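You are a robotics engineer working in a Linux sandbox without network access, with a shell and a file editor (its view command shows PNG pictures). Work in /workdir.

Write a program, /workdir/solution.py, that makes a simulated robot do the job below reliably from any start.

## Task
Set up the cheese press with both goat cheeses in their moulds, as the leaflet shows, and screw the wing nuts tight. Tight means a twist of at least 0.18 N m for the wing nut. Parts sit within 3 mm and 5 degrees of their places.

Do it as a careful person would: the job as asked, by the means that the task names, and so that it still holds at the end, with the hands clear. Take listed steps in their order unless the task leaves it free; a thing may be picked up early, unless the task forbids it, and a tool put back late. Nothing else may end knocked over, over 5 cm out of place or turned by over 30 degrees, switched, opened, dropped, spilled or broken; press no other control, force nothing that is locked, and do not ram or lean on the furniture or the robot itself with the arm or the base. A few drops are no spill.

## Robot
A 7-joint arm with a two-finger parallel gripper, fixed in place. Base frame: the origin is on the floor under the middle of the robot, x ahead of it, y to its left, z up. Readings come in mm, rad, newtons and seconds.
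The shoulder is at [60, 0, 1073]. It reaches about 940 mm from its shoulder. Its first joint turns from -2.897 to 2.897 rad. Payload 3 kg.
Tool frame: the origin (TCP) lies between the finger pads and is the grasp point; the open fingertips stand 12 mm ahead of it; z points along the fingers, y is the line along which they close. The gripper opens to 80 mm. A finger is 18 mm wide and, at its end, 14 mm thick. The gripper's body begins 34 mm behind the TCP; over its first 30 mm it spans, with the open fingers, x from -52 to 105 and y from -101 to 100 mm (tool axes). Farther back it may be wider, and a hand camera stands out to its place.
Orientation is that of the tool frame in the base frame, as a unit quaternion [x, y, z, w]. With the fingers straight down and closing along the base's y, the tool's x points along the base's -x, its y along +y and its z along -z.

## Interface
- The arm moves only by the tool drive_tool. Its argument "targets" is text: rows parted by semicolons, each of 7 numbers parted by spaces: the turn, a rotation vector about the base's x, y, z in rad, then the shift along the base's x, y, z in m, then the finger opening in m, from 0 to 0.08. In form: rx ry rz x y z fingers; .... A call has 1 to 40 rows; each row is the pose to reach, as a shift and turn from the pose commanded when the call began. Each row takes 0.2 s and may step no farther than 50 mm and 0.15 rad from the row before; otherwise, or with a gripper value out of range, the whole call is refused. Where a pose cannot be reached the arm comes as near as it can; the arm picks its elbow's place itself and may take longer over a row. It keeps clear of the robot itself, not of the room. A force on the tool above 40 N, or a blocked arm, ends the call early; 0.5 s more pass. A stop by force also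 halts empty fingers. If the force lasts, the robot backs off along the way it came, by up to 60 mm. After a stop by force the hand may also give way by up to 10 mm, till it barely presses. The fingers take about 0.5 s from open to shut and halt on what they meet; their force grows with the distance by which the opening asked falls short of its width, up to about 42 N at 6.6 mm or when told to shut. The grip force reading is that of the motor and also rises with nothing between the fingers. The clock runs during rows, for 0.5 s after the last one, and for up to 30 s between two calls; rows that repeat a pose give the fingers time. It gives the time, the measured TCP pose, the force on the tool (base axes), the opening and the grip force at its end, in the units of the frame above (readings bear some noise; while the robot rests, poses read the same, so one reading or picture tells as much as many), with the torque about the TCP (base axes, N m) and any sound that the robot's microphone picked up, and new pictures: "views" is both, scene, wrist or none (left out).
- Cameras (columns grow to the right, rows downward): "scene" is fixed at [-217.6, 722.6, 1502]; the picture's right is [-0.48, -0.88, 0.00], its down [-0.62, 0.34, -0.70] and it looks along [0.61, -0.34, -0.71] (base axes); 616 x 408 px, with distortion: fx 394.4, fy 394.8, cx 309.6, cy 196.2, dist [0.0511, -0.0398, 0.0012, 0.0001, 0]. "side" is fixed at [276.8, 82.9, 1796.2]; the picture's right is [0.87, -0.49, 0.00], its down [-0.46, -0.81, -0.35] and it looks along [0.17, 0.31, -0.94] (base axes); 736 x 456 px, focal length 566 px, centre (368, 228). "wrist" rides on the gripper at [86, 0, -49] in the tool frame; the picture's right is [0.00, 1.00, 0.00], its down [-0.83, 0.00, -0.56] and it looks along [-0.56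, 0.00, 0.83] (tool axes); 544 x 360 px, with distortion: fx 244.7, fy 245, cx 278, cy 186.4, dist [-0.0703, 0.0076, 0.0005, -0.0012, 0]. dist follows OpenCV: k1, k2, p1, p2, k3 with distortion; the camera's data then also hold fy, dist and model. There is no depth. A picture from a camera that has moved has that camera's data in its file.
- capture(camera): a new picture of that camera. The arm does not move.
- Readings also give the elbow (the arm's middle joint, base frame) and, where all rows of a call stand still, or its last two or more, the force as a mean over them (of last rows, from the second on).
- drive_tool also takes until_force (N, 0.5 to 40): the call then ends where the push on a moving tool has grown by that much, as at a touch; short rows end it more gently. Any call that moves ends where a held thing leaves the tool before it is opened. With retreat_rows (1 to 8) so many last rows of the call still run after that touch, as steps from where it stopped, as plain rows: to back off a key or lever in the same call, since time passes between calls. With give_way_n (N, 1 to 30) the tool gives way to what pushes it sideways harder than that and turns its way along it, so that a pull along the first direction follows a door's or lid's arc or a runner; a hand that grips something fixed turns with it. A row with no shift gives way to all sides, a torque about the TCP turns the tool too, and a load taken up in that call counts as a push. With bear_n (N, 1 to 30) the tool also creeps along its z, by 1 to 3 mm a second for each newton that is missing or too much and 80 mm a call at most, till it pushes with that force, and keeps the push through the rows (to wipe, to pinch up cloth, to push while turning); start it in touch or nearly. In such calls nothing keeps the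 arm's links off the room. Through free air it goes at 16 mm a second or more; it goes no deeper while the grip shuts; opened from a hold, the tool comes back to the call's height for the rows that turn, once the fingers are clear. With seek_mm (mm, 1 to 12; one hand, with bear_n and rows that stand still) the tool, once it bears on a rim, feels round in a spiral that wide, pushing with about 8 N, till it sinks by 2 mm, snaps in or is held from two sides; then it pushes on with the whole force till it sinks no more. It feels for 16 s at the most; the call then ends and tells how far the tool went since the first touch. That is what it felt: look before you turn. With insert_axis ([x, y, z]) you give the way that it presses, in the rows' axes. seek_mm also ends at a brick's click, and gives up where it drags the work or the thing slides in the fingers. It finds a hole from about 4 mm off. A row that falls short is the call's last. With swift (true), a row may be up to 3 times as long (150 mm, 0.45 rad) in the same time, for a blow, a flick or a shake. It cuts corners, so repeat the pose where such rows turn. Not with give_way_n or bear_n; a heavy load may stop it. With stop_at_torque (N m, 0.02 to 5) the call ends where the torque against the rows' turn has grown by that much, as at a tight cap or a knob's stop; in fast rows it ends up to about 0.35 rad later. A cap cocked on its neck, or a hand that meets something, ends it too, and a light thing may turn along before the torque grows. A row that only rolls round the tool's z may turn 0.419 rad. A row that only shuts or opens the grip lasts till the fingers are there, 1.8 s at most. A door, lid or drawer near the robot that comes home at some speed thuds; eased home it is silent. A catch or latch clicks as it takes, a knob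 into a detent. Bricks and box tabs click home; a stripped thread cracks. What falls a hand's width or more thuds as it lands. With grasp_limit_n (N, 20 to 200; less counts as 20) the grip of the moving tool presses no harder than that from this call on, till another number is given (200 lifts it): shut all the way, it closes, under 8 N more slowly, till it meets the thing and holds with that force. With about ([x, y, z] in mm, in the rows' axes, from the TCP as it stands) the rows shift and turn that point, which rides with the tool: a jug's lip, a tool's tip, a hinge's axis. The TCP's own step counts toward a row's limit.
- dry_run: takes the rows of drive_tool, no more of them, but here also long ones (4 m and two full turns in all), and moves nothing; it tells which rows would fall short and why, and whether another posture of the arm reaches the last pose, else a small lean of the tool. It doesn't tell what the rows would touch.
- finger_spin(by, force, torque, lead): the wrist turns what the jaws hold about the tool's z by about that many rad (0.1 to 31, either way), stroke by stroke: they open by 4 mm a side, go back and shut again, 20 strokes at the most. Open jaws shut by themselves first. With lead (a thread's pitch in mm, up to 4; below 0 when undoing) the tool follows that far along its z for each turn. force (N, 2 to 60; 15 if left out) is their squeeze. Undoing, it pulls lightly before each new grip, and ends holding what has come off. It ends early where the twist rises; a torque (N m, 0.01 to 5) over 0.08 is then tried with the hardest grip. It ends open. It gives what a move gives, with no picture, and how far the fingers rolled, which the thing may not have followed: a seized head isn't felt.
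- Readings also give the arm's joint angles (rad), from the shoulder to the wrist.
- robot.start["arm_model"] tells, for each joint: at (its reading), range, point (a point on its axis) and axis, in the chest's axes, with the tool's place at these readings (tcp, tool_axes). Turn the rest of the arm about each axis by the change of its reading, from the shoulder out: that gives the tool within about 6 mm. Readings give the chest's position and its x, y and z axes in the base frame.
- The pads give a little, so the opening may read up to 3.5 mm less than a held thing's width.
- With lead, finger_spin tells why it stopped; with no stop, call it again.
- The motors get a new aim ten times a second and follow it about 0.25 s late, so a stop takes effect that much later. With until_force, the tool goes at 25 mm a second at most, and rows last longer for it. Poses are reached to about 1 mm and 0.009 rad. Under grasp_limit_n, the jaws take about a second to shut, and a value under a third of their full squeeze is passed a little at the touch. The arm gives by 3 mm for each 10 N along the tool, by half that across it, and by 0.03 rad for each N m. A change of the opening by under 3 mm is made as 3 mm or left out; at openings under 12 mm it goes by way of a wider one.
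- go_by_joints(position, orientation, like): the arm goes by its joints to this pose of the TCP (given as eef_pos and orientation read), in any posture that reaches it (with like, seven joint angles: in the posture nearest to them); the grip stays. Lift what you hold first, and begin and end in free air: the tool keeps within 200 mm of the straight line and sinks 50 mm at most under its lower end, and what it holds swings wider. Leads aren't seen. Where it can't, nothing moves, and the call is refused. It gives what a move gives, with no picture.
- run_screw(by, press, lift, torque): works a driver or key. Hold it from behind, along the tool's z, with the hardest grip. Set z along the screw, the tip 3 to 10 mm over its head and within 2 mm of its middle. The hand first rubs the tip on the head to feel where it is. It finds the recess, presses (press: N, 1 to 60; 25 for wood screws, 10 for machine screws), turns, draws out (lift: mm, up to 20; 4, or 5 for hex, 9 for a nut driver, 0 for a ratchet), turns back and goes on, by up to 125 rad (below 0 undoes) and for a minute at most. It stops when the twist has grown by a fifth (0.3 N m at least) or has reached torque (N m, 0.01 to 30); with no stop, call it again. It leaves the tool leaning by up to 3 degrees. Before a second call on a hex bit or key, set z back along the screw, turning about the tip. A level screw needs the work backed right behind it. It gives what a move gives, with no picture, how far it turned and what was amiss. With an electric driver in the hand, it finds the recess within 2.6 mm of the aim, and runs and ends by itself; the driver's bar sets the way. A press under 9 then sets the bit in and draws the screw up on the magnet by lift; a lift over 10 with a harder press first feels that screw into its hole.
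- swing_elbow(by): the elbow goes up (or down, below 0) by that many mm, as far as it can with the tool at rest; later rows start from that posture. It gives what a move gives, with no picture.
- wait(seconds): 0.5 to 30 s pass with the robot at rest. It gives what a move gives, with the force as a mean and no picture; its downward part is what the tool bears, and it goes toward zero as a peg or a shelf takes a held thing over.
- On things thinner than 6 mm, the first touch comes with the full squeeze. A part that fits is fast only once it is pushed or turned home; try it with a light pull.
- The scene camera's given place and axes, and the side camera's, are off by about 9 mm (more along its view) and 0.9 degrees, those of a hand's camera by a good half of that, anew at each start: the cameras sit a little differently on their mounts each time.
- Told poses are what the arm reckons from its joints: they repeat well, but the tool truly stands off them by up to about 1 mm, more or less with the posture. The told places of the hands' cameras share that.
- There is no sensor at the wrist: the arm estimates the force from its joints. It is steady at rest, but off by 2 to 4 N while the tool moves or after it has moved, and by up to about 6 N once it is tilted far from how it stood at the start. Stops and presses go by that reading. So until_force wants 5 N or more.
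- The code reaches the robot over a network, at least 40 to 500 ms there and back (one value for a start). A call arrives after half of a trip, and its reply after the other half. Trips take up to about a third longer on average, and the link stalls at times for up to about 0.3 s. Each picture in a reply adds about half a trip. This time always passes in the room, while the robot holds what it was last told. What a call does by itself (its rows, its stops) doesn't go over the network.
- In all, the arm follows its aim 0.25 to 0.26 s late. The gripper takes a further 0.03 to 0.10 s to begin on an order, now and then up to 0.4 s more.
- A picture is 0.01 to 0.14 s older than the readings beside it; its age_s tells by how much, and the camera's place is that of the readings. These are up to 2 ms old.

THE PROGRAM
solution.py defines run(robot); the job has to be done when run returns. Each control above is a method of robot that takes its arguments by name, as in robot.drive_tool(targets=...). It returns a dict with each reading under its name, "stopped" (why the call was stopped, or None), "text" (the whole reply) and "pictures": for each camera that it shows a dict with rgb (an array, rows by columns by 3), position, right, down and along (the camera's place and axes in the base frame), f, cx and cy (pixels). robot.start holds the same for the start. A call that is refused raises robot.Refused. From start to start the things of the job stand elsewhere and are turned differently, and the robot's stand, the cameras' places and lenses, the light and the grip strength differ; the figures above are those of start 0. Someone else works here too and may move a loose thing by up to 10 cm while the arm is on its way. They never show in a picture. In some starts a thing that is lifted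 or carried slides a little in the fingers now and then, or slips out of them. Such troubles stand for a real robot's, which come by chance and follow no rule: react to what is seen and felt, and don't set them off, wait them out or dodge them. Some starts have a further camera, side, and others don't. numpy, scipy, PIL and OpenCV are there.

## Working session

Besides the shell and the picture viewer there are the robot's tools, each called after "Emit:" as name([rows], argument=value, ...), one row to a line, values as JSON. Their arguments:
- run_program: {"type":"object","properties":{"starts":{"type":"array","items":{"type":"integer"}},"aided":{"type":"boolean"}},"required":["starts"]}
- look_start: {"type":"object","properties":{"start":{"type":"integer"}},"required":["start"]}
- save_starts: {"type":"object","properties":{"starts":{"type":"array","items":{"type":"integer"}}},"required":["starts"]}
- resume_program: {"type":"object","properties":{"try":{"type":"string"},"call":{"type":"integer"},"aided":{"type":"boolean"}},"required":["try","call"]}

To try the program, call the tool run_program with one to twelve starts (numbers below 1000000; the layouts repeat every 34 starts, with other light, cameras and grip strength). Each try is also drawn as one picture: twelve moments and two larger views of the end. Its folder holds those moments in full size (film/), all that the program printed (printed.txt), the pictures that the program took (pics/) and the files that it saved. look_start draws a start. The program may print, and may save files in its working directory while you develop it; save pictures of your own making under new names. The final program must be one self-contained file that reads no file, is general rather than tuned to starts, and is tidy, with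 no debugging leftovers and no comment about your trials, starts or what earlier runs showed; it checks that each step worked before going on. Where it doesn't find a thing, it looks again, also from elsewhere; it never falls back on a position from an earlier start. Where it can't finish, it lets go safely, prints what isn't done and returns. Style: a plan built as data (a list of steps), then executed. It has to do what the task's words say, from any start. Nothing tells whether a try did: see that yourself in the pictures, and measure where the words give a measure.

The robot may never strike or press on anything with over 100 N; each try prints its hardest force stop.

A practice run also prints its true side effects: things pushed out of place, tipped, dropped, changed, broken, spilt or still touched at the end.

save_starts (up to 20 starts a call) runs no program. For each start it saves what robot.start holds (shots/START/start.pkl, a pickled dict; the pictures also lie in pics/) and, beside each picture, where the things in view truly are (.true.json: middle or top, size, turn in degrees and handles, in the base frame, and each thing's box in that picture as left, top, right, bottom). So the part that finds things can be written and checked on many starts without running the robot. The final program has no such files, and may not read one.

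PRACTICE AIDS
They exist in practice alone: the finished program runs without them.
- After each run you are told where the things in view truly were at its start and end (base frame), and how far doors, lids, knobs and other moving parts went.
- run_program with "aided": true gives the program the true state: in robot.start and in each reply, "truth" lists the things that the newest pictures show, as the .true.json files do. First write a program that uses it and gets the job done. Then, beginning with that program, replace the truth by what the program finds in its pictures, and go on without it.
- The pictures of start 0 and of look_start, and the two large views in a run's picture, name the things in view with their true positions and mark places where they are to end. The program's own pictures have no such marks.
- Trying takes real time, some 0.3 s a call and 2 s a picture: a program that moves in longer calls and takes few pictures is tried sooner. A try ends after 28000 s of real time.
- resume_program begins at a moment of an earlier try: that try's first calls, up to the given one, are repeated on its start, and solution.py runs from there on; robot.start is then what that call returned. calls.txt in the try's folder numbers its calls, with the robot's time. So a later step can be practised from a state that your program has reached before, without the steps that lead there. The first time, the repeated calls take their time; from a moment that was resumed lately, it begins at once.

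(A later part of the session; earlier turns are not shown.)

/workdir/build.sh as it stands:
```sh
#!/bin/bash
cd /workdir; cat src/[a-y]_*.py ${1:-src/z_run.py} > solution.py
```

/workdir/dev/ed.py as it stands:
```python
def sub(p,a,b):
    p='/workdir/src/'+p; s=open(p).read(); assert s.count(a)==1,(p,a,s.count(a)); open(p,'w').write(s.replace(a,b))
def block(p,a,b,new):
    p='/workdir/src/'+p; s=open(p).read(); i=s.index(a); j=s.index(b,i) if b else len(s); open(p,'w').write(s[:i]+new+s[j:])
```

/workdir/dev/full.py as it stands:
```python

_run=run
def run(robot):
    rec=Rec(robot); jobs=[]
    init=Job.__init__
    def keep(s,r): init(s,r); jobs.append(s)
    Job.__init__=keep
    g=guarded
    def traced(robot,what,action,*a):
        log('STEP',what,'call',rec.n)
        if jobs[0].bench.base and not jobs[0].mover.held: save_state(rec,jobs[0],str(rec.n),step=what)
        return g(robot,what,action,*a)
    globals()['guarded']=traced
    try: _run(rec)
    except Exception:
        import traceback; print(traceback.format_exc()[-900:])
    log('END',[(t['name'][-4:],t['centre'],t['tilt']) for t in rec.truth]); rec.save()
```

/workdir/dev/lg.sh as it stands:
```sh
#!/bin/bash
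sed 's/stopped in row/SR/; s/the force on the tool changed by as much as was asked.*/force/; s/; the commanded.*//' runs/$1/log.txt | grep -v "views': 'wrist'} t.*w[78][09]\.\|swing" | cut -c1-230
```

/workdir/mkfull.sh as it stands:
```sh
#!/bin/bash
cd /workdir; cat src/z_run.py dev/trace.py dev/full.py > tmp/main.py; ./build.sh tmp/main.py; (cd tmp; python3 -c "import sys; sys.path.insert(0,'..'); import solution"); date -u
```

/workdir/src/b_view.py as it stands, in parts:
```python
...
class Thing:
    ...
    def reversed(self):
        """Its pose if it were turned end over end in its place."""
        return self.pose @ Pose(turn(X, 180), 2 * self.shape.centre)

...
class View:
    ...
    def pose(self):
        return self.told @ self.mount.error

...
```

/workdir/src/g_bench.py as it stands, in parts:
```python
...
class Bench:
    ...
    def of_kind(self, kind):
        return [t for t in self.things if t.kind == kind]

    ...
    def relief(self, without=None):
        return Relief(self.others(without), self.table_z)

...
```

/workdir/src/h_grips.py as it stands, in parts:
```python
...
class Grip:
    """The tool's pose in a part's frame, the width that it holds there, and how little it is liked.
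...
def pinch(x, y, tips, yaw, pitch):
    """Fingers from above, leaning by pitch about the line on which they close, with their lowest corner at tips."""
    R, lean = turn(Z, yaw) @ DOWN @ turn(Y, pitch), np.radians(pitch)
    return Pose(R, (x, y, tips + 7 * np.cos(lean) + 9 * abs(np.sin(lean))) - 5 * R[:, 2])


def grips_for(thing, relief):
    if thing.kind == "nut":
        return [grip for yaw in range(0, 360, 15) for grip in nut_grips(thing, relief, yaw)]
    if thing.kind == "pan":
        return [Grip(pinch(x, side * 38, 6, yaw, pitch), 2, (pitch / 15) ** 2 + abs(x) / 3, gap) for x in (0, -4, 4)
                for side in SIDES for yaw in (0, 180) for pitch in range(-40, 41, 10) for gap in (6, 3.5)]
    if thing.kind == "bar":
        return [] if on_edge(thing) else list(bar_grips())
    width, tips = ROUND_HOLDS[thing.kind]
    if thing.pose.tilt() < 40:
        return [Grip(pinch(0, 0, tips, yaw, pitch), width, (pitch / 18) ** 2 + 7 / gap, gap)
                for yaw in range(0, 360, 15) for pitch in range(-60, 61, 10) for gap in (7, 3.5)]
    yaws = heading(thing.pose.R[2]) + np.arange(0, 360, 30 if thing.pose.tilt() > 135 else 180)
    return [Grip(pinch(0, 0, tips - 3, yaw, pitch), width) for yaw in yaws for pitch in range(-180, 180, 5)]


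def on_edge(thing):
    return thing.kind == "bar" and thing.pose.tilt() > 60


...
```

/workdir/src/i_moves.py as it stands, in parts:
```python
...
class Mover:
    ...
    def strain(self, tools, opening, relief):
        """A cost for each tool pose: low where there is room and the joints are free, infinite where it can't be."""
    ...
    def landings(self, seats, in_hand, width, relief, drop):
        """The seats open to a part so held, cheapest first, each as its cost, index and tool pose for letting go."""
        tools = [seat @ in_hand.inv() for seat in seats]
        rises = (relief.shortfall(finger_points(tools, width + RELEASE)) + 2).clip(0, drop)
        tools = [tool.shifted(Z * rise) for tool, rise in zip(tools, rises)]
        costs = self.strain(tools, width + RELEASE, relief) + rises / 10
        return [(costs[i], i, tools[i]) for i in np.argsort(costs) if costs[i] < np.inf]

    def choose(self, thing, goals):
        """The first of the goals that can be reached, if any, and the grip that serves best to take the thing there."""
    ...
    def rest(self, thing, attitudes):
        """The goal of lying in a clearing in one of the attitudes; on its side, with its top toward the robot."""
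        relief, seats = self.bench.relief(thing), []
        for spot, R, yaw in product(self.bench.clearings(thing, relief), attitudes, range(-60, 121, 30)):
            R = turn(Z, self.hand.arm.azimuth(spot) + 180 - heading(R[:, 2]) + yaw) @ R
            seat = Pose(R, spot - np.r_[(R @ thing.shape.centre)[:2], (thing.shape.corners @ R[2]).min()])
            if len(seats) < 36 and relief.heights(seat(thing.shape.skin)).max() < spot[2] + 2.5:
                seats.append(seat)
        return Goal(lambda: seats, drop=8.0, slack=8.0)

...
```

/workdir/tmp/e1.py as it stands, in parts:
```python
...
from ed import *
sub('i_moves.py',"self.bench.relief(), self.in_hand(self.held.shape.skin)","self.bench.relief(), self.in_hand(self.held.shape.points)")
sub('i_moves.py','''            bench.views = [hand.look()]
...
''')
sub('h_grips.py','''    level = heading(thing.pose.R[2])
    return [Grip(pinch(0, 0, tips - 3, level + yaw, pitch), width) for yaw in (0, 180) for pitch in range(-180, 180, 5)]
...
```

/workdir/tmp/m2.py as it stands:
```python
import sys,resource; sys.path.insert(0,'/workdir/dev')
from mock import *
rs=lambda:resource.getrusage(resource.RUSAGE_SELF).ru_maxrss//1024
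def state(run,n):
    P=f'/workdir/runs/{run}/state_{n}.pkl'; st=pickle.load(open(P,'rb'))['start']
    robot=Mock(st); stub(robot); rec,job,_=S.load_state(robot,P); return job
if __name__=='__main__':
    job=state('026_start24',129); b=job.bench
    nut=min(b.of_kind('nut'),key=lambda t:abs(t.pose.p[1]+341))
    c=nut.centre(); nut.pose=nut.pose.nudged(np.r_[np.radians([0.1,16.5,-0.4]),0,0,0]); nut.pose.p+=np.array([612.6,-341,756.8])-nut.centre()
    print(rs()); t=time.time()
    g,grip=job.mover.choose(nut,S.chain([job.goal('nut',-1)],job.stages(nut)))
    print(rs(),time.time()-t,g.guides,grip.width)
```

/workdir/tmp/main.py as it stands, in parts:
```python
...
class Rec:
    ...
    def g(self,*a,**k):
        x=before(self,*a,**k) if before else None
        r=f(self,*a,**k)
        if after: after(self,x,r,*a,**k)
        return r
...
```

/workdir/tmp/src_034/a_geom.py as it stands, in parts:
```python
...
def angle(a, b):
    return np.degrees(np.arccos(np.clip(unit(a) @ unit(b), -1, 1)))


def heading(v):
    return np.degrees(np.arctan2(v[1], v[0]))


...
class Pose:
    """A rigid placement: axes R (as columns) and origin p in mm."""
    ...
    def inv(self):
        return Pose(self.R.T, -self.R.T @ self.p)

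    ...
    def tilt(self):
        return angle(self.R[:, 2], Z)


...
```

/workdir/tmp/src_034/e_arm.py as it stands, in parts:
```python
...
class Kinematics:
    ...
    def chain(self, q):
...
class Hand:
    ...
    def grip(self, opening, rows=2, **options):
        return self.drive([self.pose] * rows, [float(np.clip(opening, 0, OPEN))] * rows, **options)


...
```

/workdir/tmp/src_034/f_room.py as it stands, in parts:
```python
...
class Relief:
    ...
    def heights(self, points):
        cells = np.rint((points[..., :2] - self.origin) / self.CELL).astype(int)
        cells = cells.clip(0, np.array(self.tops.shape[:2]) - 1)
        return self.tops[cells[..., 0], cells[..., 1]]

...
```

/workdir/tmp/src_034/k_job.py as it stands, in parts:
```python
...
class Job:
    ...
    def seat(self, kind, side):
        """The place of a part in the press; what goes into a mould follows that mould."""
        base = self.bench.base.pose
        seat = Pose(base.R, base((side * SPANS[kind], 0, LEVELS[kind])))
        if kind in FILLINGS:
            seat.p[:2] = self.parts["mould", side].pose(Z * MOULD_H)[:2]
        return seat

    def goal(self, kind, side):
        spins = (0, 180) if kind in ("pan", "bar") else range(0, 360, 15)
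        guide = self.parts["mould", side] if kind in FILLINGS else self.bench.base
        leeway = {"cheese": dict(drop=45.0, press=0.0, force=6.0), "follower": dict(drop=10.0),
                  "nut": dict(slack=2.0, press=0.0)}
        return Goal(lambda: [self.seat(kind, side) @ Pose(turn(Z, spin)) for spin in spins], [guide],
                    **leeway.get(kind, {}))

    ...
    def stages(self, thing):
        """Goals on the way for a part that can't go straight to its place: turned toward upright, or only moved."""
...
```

```bash
cd /workdir && cat tmp/m4.py | head -50; sed -n 1,40p dev/mock.py; ls runs/035_start75/*.pkl
```

```text
# coverage of dropped parts around the finished press
import sys; sys.path.insert(0,'/workdir/tmp')
from m2 import *
np.set_printoptions(precision=0,suppress=True,linewidth=200)
rng=np.random.default_rng(int(sys.argv[1])); kind=sys.argv[2]
import glob,re
res=[]
for trial in range(int(sys.argv[3])):
    d=rng.choice(['026_start22','026_start23','026_start25','026_start26','026_start27','026_start28','026_start30','026_start32','026_start11'])
    what={'nut':'set a wing nut on the left','follower':'put a follower on the right','cheese':'put a cheese into the right','mould':'stand the right mould'}[kind]
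    n=int(re.search('STEP '+what+r'.* call (\d+)',open(f'/workdir/runs/{d}/log.txt').read())[1])
    job=state(d,n); b=job.bench; m=job.mover
    t=[x for x in b.of_kind(kind) if x not in job.parts.values()][0]; rel=b.relief(t)
    while True:
        u,v=rng.uniform(-175,175),rng.uniform(-110,110)
        if kind=='nut': R=turn(Z,rng.uniform(0,360))@[turn(X,90)@turn(Z,17.8),turn(X,90)@turn(Z,-17.8),turn(X,123),np.eye(3)][rng.choice(4,p=(.35,.35,.15,.15))]
        else: R=turn(Z,rng.uniform(0,360))@[np.eye(3),turn(X,112 if kind=='follower' else 90)][rng.choice(2)]
        p=Pose(R,b.base.pose((u,v,0))-R@t.shape.centre); pts=p(t.shape.points); p.p[2]+=rel.shortfall(pts,0); h=p(t.shape.points)[:,2].min()-740
        level=rel.heights(pts)[...,0]
        if h<16 and np.abs(level-740-h).max()<1.5 and np.hypot(max(abs(u)-120,0),max(abs(v)-55,0))<t.shape.radius+15: break
    t.pose=p; out=[]; t0=time.time()
    for _ in range(4):
        g,grip=m.choose(t,S.chain([job.goal(kind,1)],job.stages(t)))
        if g: out.append('final' if g.guides else 'rest'); break
        c,tool,sh,drag=min(m.shoves(t,b.relief(),b.relief(t)),key=lambda w:w[0],default=[np.inf]*4)
        if c==np.inf: out.append('STUCK'); break
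        out.append('drag' if drag else 'push'); t.pose=t.pose.shifted(sh*0.85); t.pose.p[2]+=rel.shortfall(t.pose(t.shape.points),0)
    print(d[4:],'u%.0f v%.0f h%.0f tilt%.0f'%(u,v,h,p.tilt()),*out,'%.0fs'%(time.time()-t0),flush=True)
# kinematic mock: runs the program's logic with perfect knowledge and blank pictures
import sys,pickle,os,time,numpy as np
os.chdir('/workdir/tmp'); sys.path.insert(0,'/workdir')
import solution as S
from solution import Pose,Rotation,Z,X,Y,turn
class Mock:
    class Refused(Exception): pass
    def __init__(s,start,now=None):
        s.start=now or start; s.arm=S.Kinematics(start); r=s.start; s.pose=Pose(Rotation.from_quat(r['orientation']).as_matrix(),r['eef_pos']); s.w=80.; s.t=0; s.block=0; s.worst=9; s.q=np.array(r['joint angles'])
        s.pic=dict(pickle.load(open('/workdir/shots/0/start.pkl','rb'))['pictures']['wrist']); s.pic['rgb']=s.pic['rgb']*0+128; s.pics=0
    def reply(s,views=None,stopped=None):
        q,sl=s.q[None],s.arm.slack(s.q[None]); r={'time_s':s.t,'eef_pos':list(s.pose.p),'orientation':list(Rotation.from_matrix(s.pose.R).as_quat()),'grip_width':s.w,'gripper_force':10*(s.block>0),'wrist_force':[0,0,0],'moment':[0,0,0.5*(s.block==18)],'joint angles':list(q[0]),'stopped':stopped,'text':'','pictures':{}}
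        if sl[0]<0: print('UNREACHABLE',s.pose.p)
        if views:
            c=s.pose@S.NOMINAL_MOUNT; s.pics+=1; r['pictures']['wrist']=dict(s.pic,position=c.p,right=c.R[:,0],down=c.R[:,1],along=c.R[:,2])
        return r
    def capture(s,camera): return s.reply(camera)
    def swing_elbow(s,by): s.q=s.arm.solve([s.pose])[0][0]; return s.reply()
    def wait(s,seconds): s.t+=seconds; return s.reply()
    def drive_tool(s,targets,views=None,**k):
        rows=np.array([r.split() for r in targets.split(';')],float); assert len(rows)<=40; prev=s.pose
        for r in rows:
            p=s.pose.nudged(r[:6]*(1,1,1,1e3,1e3,1e3)); d=prev.step_to(p); a=np.linalg.norm(d[:3]); roll=abs(d[:3]@p.R[:,2])>0.999*a
            assert np.linalg.norm(d[3:])<=50 and a<=(0.419 if roll else 0.15) and 0<=r[6]<=.08,(d,r); tr=s.arm.follow(s.q,S.between(prev,p,13)); prev=p
            if tr is None: print('FELL SHORT',p.p.round(),s.q.round(2)); s.q=s.arm.solve([p])[0][0]
            else: s.q=tr[-1]
        if k.get('until_force')==6 and len(rows)>3 and not s.block: p=p.shifted(Z*5)
        s.pose=p; s.w=max(rows[-1,6]*1000,s.block); s.t+=.2*len(rows)+.8
        if rows[-1,6]*1000>s.block+3: s.block=0
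        return s.reply(views)
def stub(robot):
    S.support=lambda *a,**k:(0.8,1000.); S.fit=lambda *a,**k:None; S.Palette.match=lambda *a:1.0
    sq=S.Mover.__dict__.get('_sq') or S.Mover.squeeze; S.Mover._sq=sq
    def squeeze(self,kind,width): robot.block=max(width-1,2); self.hand.grip(0)
    def close(self): self.idle_twists.append(0); robot.block=18; self.hand.grip(0)
    S.Screwer.close=close
    S.Mover.squeeze=squeeze
if __name__=='__main__':
    tape=pickle.load(open(sys.argv[1]+'/tape.pkl','rb')); n=int(sys.argv[2])
    robot=Mock(pickle.load(open('/workdir/shots/0/start.pkl','rb')),[r for a,k,r in tape][n]); stub(robot); t=time.time(); S.run(robot); print('mock done',robot.t,robot.pics,time.time()-t)
runs/035_start75/state_120.pkl
runs/035_start75/state_151.pkl
runs/035_start75/state_225.pkl
runs/035_start75/state_300.pkl
runs/035_start75/tape.pkl
```

```bash
cd /workdir && sed -n 1,25p tmp/m2.py; cat > tmp/m5.py <<'EOF'
import sys; sys.path.insert(0,'/workdir/tmp')
from m2 import *
np.set_printoptions(precision=2,suppress=True,linewidth=200)
job=state('035_start75',225); b=job.bench; m=job.mover
t=[x for x in b.of_kind('mould') if x.pose.tilt()>135][0]
goals=list(job.stages(t)); print(len(goals),[len(g.seats()) for g in goals])
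around,without=b.relief(),b.relief(t)
gr=S.grips_for(t,without)
c=m.strain([t.pose@g.pose for g in gr],[g.opening for g in gr],around)
ok=np.flatnonzero(np.isfinite(c)); print(len(ok),sorted({round(S.angle((t.pose@gr[i].pose).R[:,2],-Z)) for i in ok}))
seats=goals[0].seats(); print([ (s.p.round(), round(S.heading(s.R[:,2])), round(np.degrees(np.arcsin(s.R[2,0])))) for s in seats[:10]])
for i in ok:
    l=m.landings(seats,gr[i].pose.inv(),56,without,8)
    if l: print(i,round(S.angle((t.pose@gr[i].pose).R[:,2],-Z)),c[i],len(l),l[0][0])
EOF
python3 tmp/m5.py | head -30
```

```text
import sys,resource; sys.path.insert(0,'/workdir/dev')
from mock import *
rs=lambda:resource.getrusage(resource.RUSAGE_SELF).ru_maxrss//1024
def state(run,n):
    P=f'/workdir/runs/{run}/state_{n}.pkl'; st=pickle.load(open(P,'rb'))['start']
    robot=Mock(st); stub(robot); rec,job,_=S.load_state(robot,P); return job
if __name__=='__main__':
    job=state('026_start24',129); b=job.bench
    nut=min(b.of_kind('nut'),key=lambda t:abs(t.pose.p[1]+341))
    c=nut.centre(); nut.pose=nut.pose.nudged(np.r_[np.radians([0.1,16.5,-0.4]),0,0,0]); nut.pose.p+=np.array([612.6,-341,756.8])-nut.centre()
    print(rs()); t=time.time()
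    g,grip=job.mover.choose(nut,S.chain([job.goal('nut',-1)],job.stages(nut)))
    print(rs(),time.time()-t,g.guides,grip.width)
2 [36, 36]Traceback (most recent call last):
  File "/workdir/tmp/m5.py", line 9, in <module>
    c=m.strain([t.pose@g.pose for g in gr],[g.opening for g in gr],around)
  File "/workdir/solution.py", line 1299, in strain
    return np.concatenate([self.strain(half, opening, relief) for half in halves])
                           ~~~~~~~~~~~^^^^^^^^^^^^^^^^^^^^^^^
  File "/workdir/solution.py", line 1299, in strain
    return np.concatenate([self.strain(half, opening, relief) for half in halves])
                           ~~~~~~~~~~~^^^^^^^^^^^^^^^^^^^^^^^
  File "/workdir/solution.py", line 1301, in strain
    fingers = relief.finger_room(tools, opening) if tools else []
              ~~~~~~~~~~~~~~~~~~^^^^^^^^^^^^^^^^
  File "/workdir/solution.py", line 891, in finger_room
    return self.room(finger_points(poses, opening), above)
                     ~~~~~~~~~~~~~^^^^^^^^^^^^^^^^
  File "/workdir/solution.py", line 850, in finger_points
    return placed(np.concatenate([skin, skin * (1, -1, 1)], 1), poses)
  File "/workdir/solution.py", line 835, in placed
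    return points @ np.array([pose.R.T for pose in poses]) + np.array([pose.p for pose in poses])[:, None]
           ~~~~~~~^~~~~~~~~~~~~~~~~~~~~~~~~~~~~~~~~~~~~~~~
ValueError: operands could not be broadcast together with remapped shapes [original->remapped]: (864,306,3)->(864,newaxis,newaxis) (216,3,3)->(216,newaxis,newaxis)  and requested shape (306,3)
```

```bash
cd /workdir && sed -i 's/\[g.opening for g in gr\]/70/' tmp/m5.py && python3 tmp/m5.py | head -30
```

```text
2 [36, 36]
49 [0, 5, 10]
[(array([ 576., -382.,  776.]), 86, 0), (array([ 590., -379.,  776.]), 116, 0), (array([ 601., -370.,  776.]), 146, 0), (array([ 605., -356.,  776.]), 176, 0), (array([ 603., -342.,  776.]), -154, 0), (array([ 594., -332.,  776.]), -124, 0), (array([ 580., -327.,  776.]), -94, 0), (array([ 576., -382.,  776.]), 86, 30), (array([ 590., -379.,  776.]), 116, 30), (array([ 601., -370.,  776.]), 146, 30)]
```

```bash
cd /workdir && cat > tmp/e2.py <<'EOF'
import sys; sys.path.insert(0,'/workdir/dev')
from ed import *
block('h_grips.py','    if thing.pose.tilt() < 40:\n','\n\ndef on_edge','''    if 40 < thing.pose.tilt() < 135:
        yaws = heading(thing.pose.R[2]) + np.array([0, 180])
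        return [Grip(pinch(0, 0, tips - 3, yaw, pitch), width) for yaw in yaws for pitch in range(-180, 180, 5)]
    standing = Pose() if thing.pose.tilt() < 90 else thing.pose.inv() @ thing.reversed()
    return [Grip(standing @ pinch(0, 0, tips, yaw, pitch), width, (pitch / 18) ** 2 + 7 / gap, gap)
            for yaw in range(0, 360, 15) for pitch in range(-60, 61, 10) for gap in (7, 3.5)]
''')
sub('i_moves.py','''            if len(seats) < 36 and relief.heights(seat(thing.shape.skin)).max() < spot[2] + 2.5:
''','''            enough = len(seats) >= max(36, 7 * len(attitudes))
            if not enough and relief.heights(seat(thing.shape.skin)).max() < spot[2] + 2.5:
''')
EOF
python3 tmp/e2.py; ./mkrest.sh; cat > tmp/m5.py <<'EOF'
import sys; sys.path.insert(0,'/workdir/tmp')
from m2 import *
np.set_printoptions(precision=2,suppress=True,linewidth=200)
for n in (225,151):
    job=state('035_start75',n); b=job.bench; m=job.mover
    t=min(b.of_kind('mould'),key=lambda t:t.pose.p[1])
    if t.pose.tilt()<90: t.pose=t.reversed()
    t0=time.time(); g,grip=m.choose(t,S.chain([job.goal('mould',1)],job.stages(t)))
    print(n,time.time()-t0,g.seats()[0].tilt(),S.angle((t.pose@grip.pose).R[:,2],-Z),grip.cost)
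EOF
python3 tmp/m5.py
```

```text
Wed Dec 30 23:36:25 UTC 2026
225 4.687409162521362 90.0 50.186459931606784 8.716049382716049
151 4.50265908241272 90.0 51.16283026229566 8.716049382716049
```

```bash
cd /workdir && echo '{"75":["035",151,1]}' > tmp/resume.json; head -3 runs/035_start75/calls.txt; tail -2 runs/035_start75/calls.txt; grep -n "#151 " runs/035_start75/log.txt | cut -c1-120; sed -n '150,152p' runs/035_start75/calls.txt | cut -c1-150
```

```text
1 1.4 s drive_tool
2 5.3 s drive_tool
3 6.5 s swing_elbow
367 940.0 s drive_tool
368 941.9 s drive_tool
47: 413 #151 drive 6  t417 [640.0 -300.6 851.4] F[0.3 -0.6 0.6] M-0.01 w53.5 g0.0 q3 -0.04 q7 -0.83 
150 414.8 s drive_tool
151 416.6 s drive_tool
152 419.8 s drive_tool
```

Emit:
resume_program(try="035_start75", call=151, aided=true)

```text
start 75: the program ran to its end; ended at 581 s after 63 calls; force stops 0; side effects: none; picture: runs/039_start75/film.png
truly, at the start (base frame, mm): cheese press base middle [597.0, -85.0, 802.0], turned -94.0 degrees; whey pan middle [533.0, 202.0, 757.0], turned 79.0 degrees; cheese mould middle [657.0, 302.0, 775.0], turned 82.0 degrees; fresh goat cheese middle [618.0, -332.0, 765.0], turned -101.0 degrees; wooden follower middle [724.0, -224.0, 765.0], turned -94.0 degrees; cheese mould middle [658.0, 127.0, 775.0], turned 124.0 degrees; fresh goat cheese middle [754.0, -382.0, 763.0], turned -9.0 degrees; wooden follower middle [629.0, -422.0, 768.0], turned -141.0 degrees; pressure bar middle [736.0, 205.0, 763.0], turned -90.0 degrees; wing nut middle [713.0, -290.0, 760.0], turned -90.0 degrees; wing nut middle [753.0, -297.0, 750.0], turned -82.0 degrees; curd board middle [631.0, -335.0, 744.0], turned -90.0 degrees
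truly, at the end (base frame, mm): cheese press base middle [597.0, -85.0, 802.0], turned -94.0 degrees; whey pan middle [597.0, -85.0, 764.0], turned 86.0 degrees; cheese mould middle [594.0, -128.0, 786.0], turned 134.0 degrees; fresh goat cheese middle [600.0, -45.0, 780.0], turned -72.0 degrees; wooden follower middle [724.0, -224.0, 765.0], turned -94.0 degrees; cheese mould middle [600.0, -43.0, 786.0], turned -45.0 degrees; fresh goat cheese middle [594.0, -126.0, 780.0], turned -40.0 degrees; wooden follower middle [629.0, -422.0, 768.0], turned -141.0 degrees; pressure bar middle [736.0, 205.0, 763.0], turned -90.0 degrees; wing nut middle [713.0, -290.0, 760.0], turned -90.0 degrees; wing nut middle [753.0, -297.0, 750.0], turned -82.0 degrees; curd board middle [631.0, -335.0, 744.0], turned -90.0 degrees; cheese press leaflet middle [890.0, -63.0, 873.0], turned -88.0 degrees; mould board middle [641.0, 205.0, 748.0], turned -90.0 degrees
Looking for the cheese again.
```

```bash
cd /workdir && dev/lg.sh 039_start75 | cut -c1-190 | grep -v "END\|REFIT" | head -70
```

```text
  53 STEP put a cheese into the right mould call 151
  65 INSPECT mould True q0.72 [593.9 -126.4 785.4] d[-0.3 -0.1 54.2] r[8.7 178.5 -1.4] tilt 180 roll -0 err[-0.1 -0.4 -0.6] tilt 179.7/180
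  69 CHOOSE mould rest w56 o70 c8.7  lean 50
  80 #157 drive 5 {'until_force': 8} t445 [597.6 -126.6 810.9] F[-2.2 2.9 1.5] M0.08 w70.3 g0.0 q3 0.05 q7 -3.20 
  82 #158 drive 2 {'grasp_limit_n': 20} t446 [597.6 -126.6 811.0] F[-2.2 3.0 1.6] M0.09 w55.2 g18.7 q3 0.05 q7 -3.20 
  85 #159 drive 5  t448 [598.2 -127.2 830.6] F[-1.5 0.5 0.5] M-0.24 w55.2 g18.1 q3 0.06 q7 -3.20 
 104 #160 drive 40  t460 [575.8 -368.8 961.0] F[2.0 0.4 -0.4] M0.44 w55.2 g18.9 q3 -0.59 q7 0.19 
 108 #161 drive 10 {'views': 'wrist'} t463 [575.5 -378.7 787.0] F[2.2 0.4 -0.1] M0.35 w55.2 g18.5 q3 -0.50 q7 0.18 
 110 EXAM q0.72 d[0.5 -0.2 0.1] r[-0.1 0.1 0.0]
 112 #164 drive 1  t465 [575.9 -378.4 787.4] F[1.7 0.2 0.0] M0.26 w55.2 g18.7 q3 -0.18 q7 0.27 
 116 #165 drive 11 {'until_force': 8.0} t468 [575.5 -379.7 779.5] F[1.4 -0.1 0.8] M0.33 w55.2 g19.0 q3 -0.17 q7 0.26 SR 10: force
 116 LETGO gap 0.4 lean 42
 118 #166 drive 2  t470 [575.5 -379.7 779.4] F[1.5 0.0 0.3] M0.29 w66.2 g0.1 q3 -0.17 q7 0.26 
 120 #167 drive 5 {'views': 'wrist'} t471 [575.3 -379.4 824.6] F[1.1 1.8 0.1] M0.08 w66.2 g0.1 q3 -0.18 q7 0.29 
 133 INSPECT mould True q0.87 [578.5 -354.9 776.1] d[0.3 -0.5 0.1] r[2.0 25.3 -0.0] tilt 90 roll 5 err[-0.5 1.1 0.1] tilt 90.0/90
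 134 CHOOSE mould final w56 o70 c0.0  lean 40
 146 #179 drive 8 {'until_force': 8} t500 [580.5 -334.9 780.0] F[-0.3 0.9 1.6] M0.06 w70.3 g0.2 q3 -0.38 q7 -0.86 
 148 #180 drive 2 {'grasp_limit_n': 20} t501 [580.5 -334.9 780.0] F[-0.2 0.8 1.6] M0.05 w55.0 g17.6 q3 -0.38 q7 -0.86 
 150 #181 drive 5  t503 [580.0 -335.1 800.0] F[-0.4 1.4 -0.7] M-0.17 w55.0 g17.1 q3 -0.38 q7 -0.90 
 168 #182 drive 33 {'views': 'wrist'} t513 [598.3 -127.3 820.7] F[0.7 1.9 -1.0] M0.05 w55.0 g17.1 q3 0.14 q7 -3.23 
 168 EXAM q0.87 d[-0.7 0.4 -0.3] r[-0.7 -3.3 1.0]
 170 #183 drive 1  t514 [595.4 -127.6 820.8] F[0.7 1.6 0.8] M-0.08 w55.0 g16.5 q3 0.15 q7 -3.25 
 174 #184 drive 12 {'until_force': 8.0} t516 [597.2 -128.4 808.1] F[-1.1 1.7 0.6] M-0.07 w55.0 g17.0 q3 0.15 q7 -3.24 SR 10: force
 174 LETGO gap 1.7 lean 46
 175 #185 drive 2  t518 [596.3 -128.7 808.1] F[-1.1 1.6 0.7] M-0.07 w65.9 g0.0 q3 0.15 q7 -3.24 
 177 #186 drive 5 {'views': 'wrist'} t519 [595.9 -128.8 852.6] F[-1.4 1.9 0.4] M-0.17 w65.9 g0.0 q3 0.16 q7 -3.25 
 177 SEATED mould 1 True q0.87 [0.6 0.8 0.2] tilt 2.4
 193 REFOUND cheese q0.00 [757.6 -357.7 761.6] tilt 17 roll 1
 205 INSPECT cheese True q0.94 [757.2 -357.8 761.5] d[-0.6 0.0 -0.1] r[-1.8 0.6 -6.8] tilt 18 roll 3 err[0.2 0.2 -0.5] tilt 18.1/17
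 212 INSPECT cheese True q0.96 [757.3 -357.7 761.8] d[0.3 0.1 0.3] r[2.9 -0.9 8.3] tilt 17 roll 0 err[0.3 0.3 -0.2] tilt 17.1/17
 212 CHOOSE cheese final w46 o60 c2.2  lean 6
 217 #202 drive 22 {'views': 'wrist'} t560 [760.7 -357.3 814.4] F[0.2 1.8 0.6] M0.12 w60.2 g0.0 q3 -0.19 q7 -0.23 
 219 #203 drive 6 {'until_force': 8} t563 [761.7 -357.4 778.7] F[-0.5 0.5 -1.3] M0.11 w60.2 g0.1 q3 -0.19 q7 -0.20 
 221 #204 drive 4  t564 [761.8 -357.4 778.7] F[-0.3 0.6 -1.2] M0.12 w44.9 g11.8 q3 -0.19 q7 -0.20 
 223 #205 drive 5  t566 [761.9 -357.4 798.7] F[-0.4 2.1 -1.7] M0.05 w44.9 g11.0 q3 -0.19 q7 -0.21 
 232 #206 drive 19 {'views': 'wrist'} t571 [593.5 -126.3 857.1] F[0.8 1.8 -0.3] M0.07 w44.9 g7.9 q3 -0.49 q7 0.98 
 236 EXAM q0.96 d[-0.5 -0.1 -0.0] r[-0.1 -0.5 -0.1]
 238 #211 drive 1  t575 [593.6 -126.1 857.0] F[0.2 2.0 -0.8] M0.10 w44.9 g8.4 q3 -0.50 q7 0.99 
 240 #212 drive 8 {'until_force': 6.0} t578 [592.5 -126.6 830.1] F[2.2 0.8 -1.0] M0.04 w44.9 g8.4 q3 -0.46 q7 0.98 
 240 LETGO gap 32.9 lean 19
 242 #213 drive 2  t579 [592.5 -126.6 830.2] F[2.2 0.8 -0.4] M0.04 w55.9 g0.1 q3 -0.46 q7 0.98 
 243 #214 drive 5 {'views': 'wrist'} t581 [592.2 -126.2 875.4] F[0.7 0.1 0.2] M0.03 w55.9 g0.1 q3 -0.50 q7 0.97 
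 243 SEATED cheese 1 True q0.96 [-1.0 -0.7 -1.1] tilt 1.8
 243 RSS 194
```

```bash
cd /workdir; rm -rf tmp/src_039; cp -r src tmp/src_039; ls tmp/*.png | grep -i "leaf" ; python3 - <<'EOF'
import cv2,glob
fs=sorted(glob.glob('/workdir/tmp/*leaf*.png'))
print(fs)
im=cv2.imread('/workdir/start0/pics/000_scene.png'); print(im.shape)
EOF
ls runs/001* runs/002* runs/003* -d; ls runs/002*/pics | head -20
```

```text
tmp/leaf.png
['/workdir/tmp/leaf.png']
(408, 616, 3)
runs/003_start0ls: cannot access 'runs/001*': No such file or directory
ls: cannot access 'runs/002*': No such file or directory
ls: cannot access 'runs/002*/pics': No such file or directory
```

View /workdir/tmp/leaf.png

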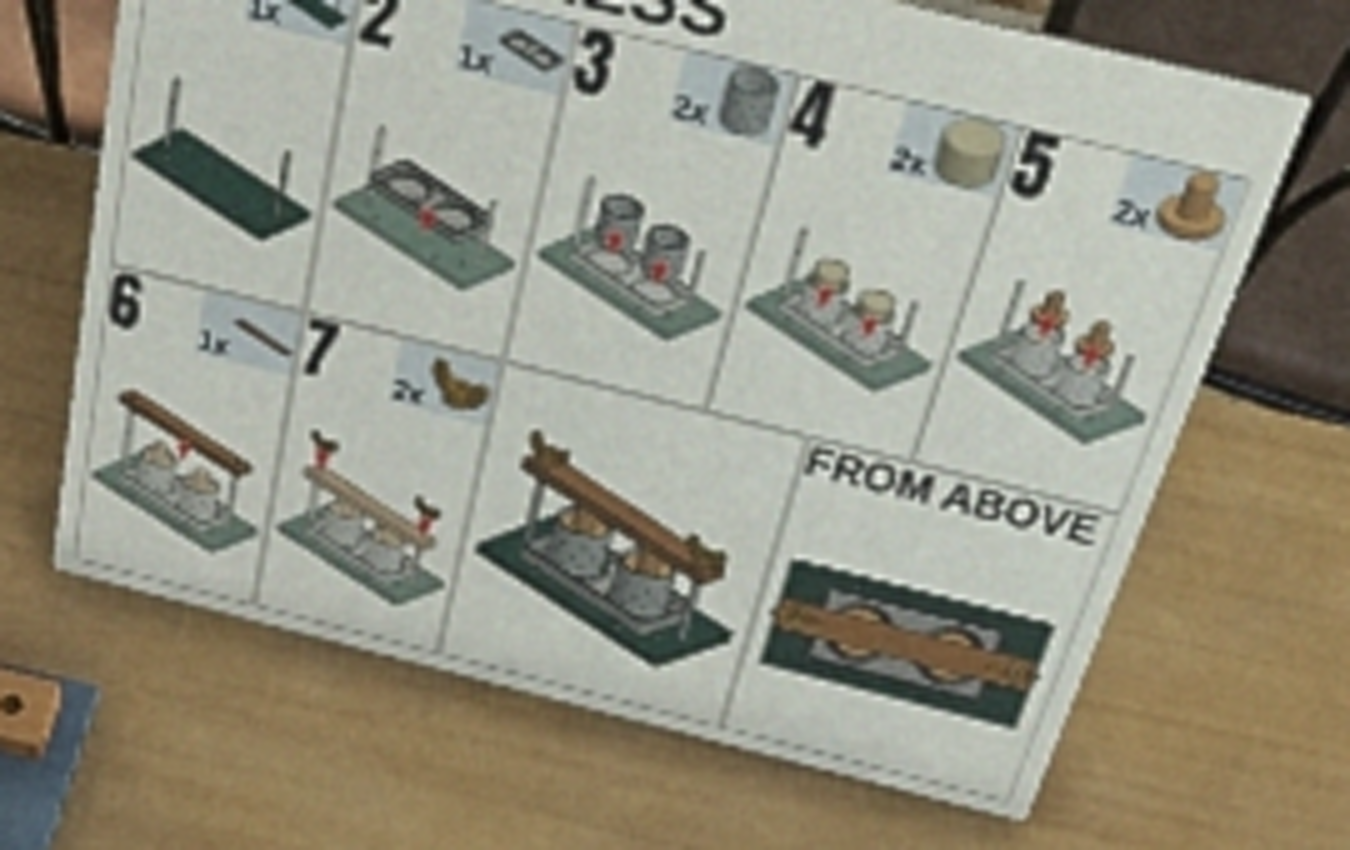

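```bash
cd /workdir && ./mkfull.sh
```

```text
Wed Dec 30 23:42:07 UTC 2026
```

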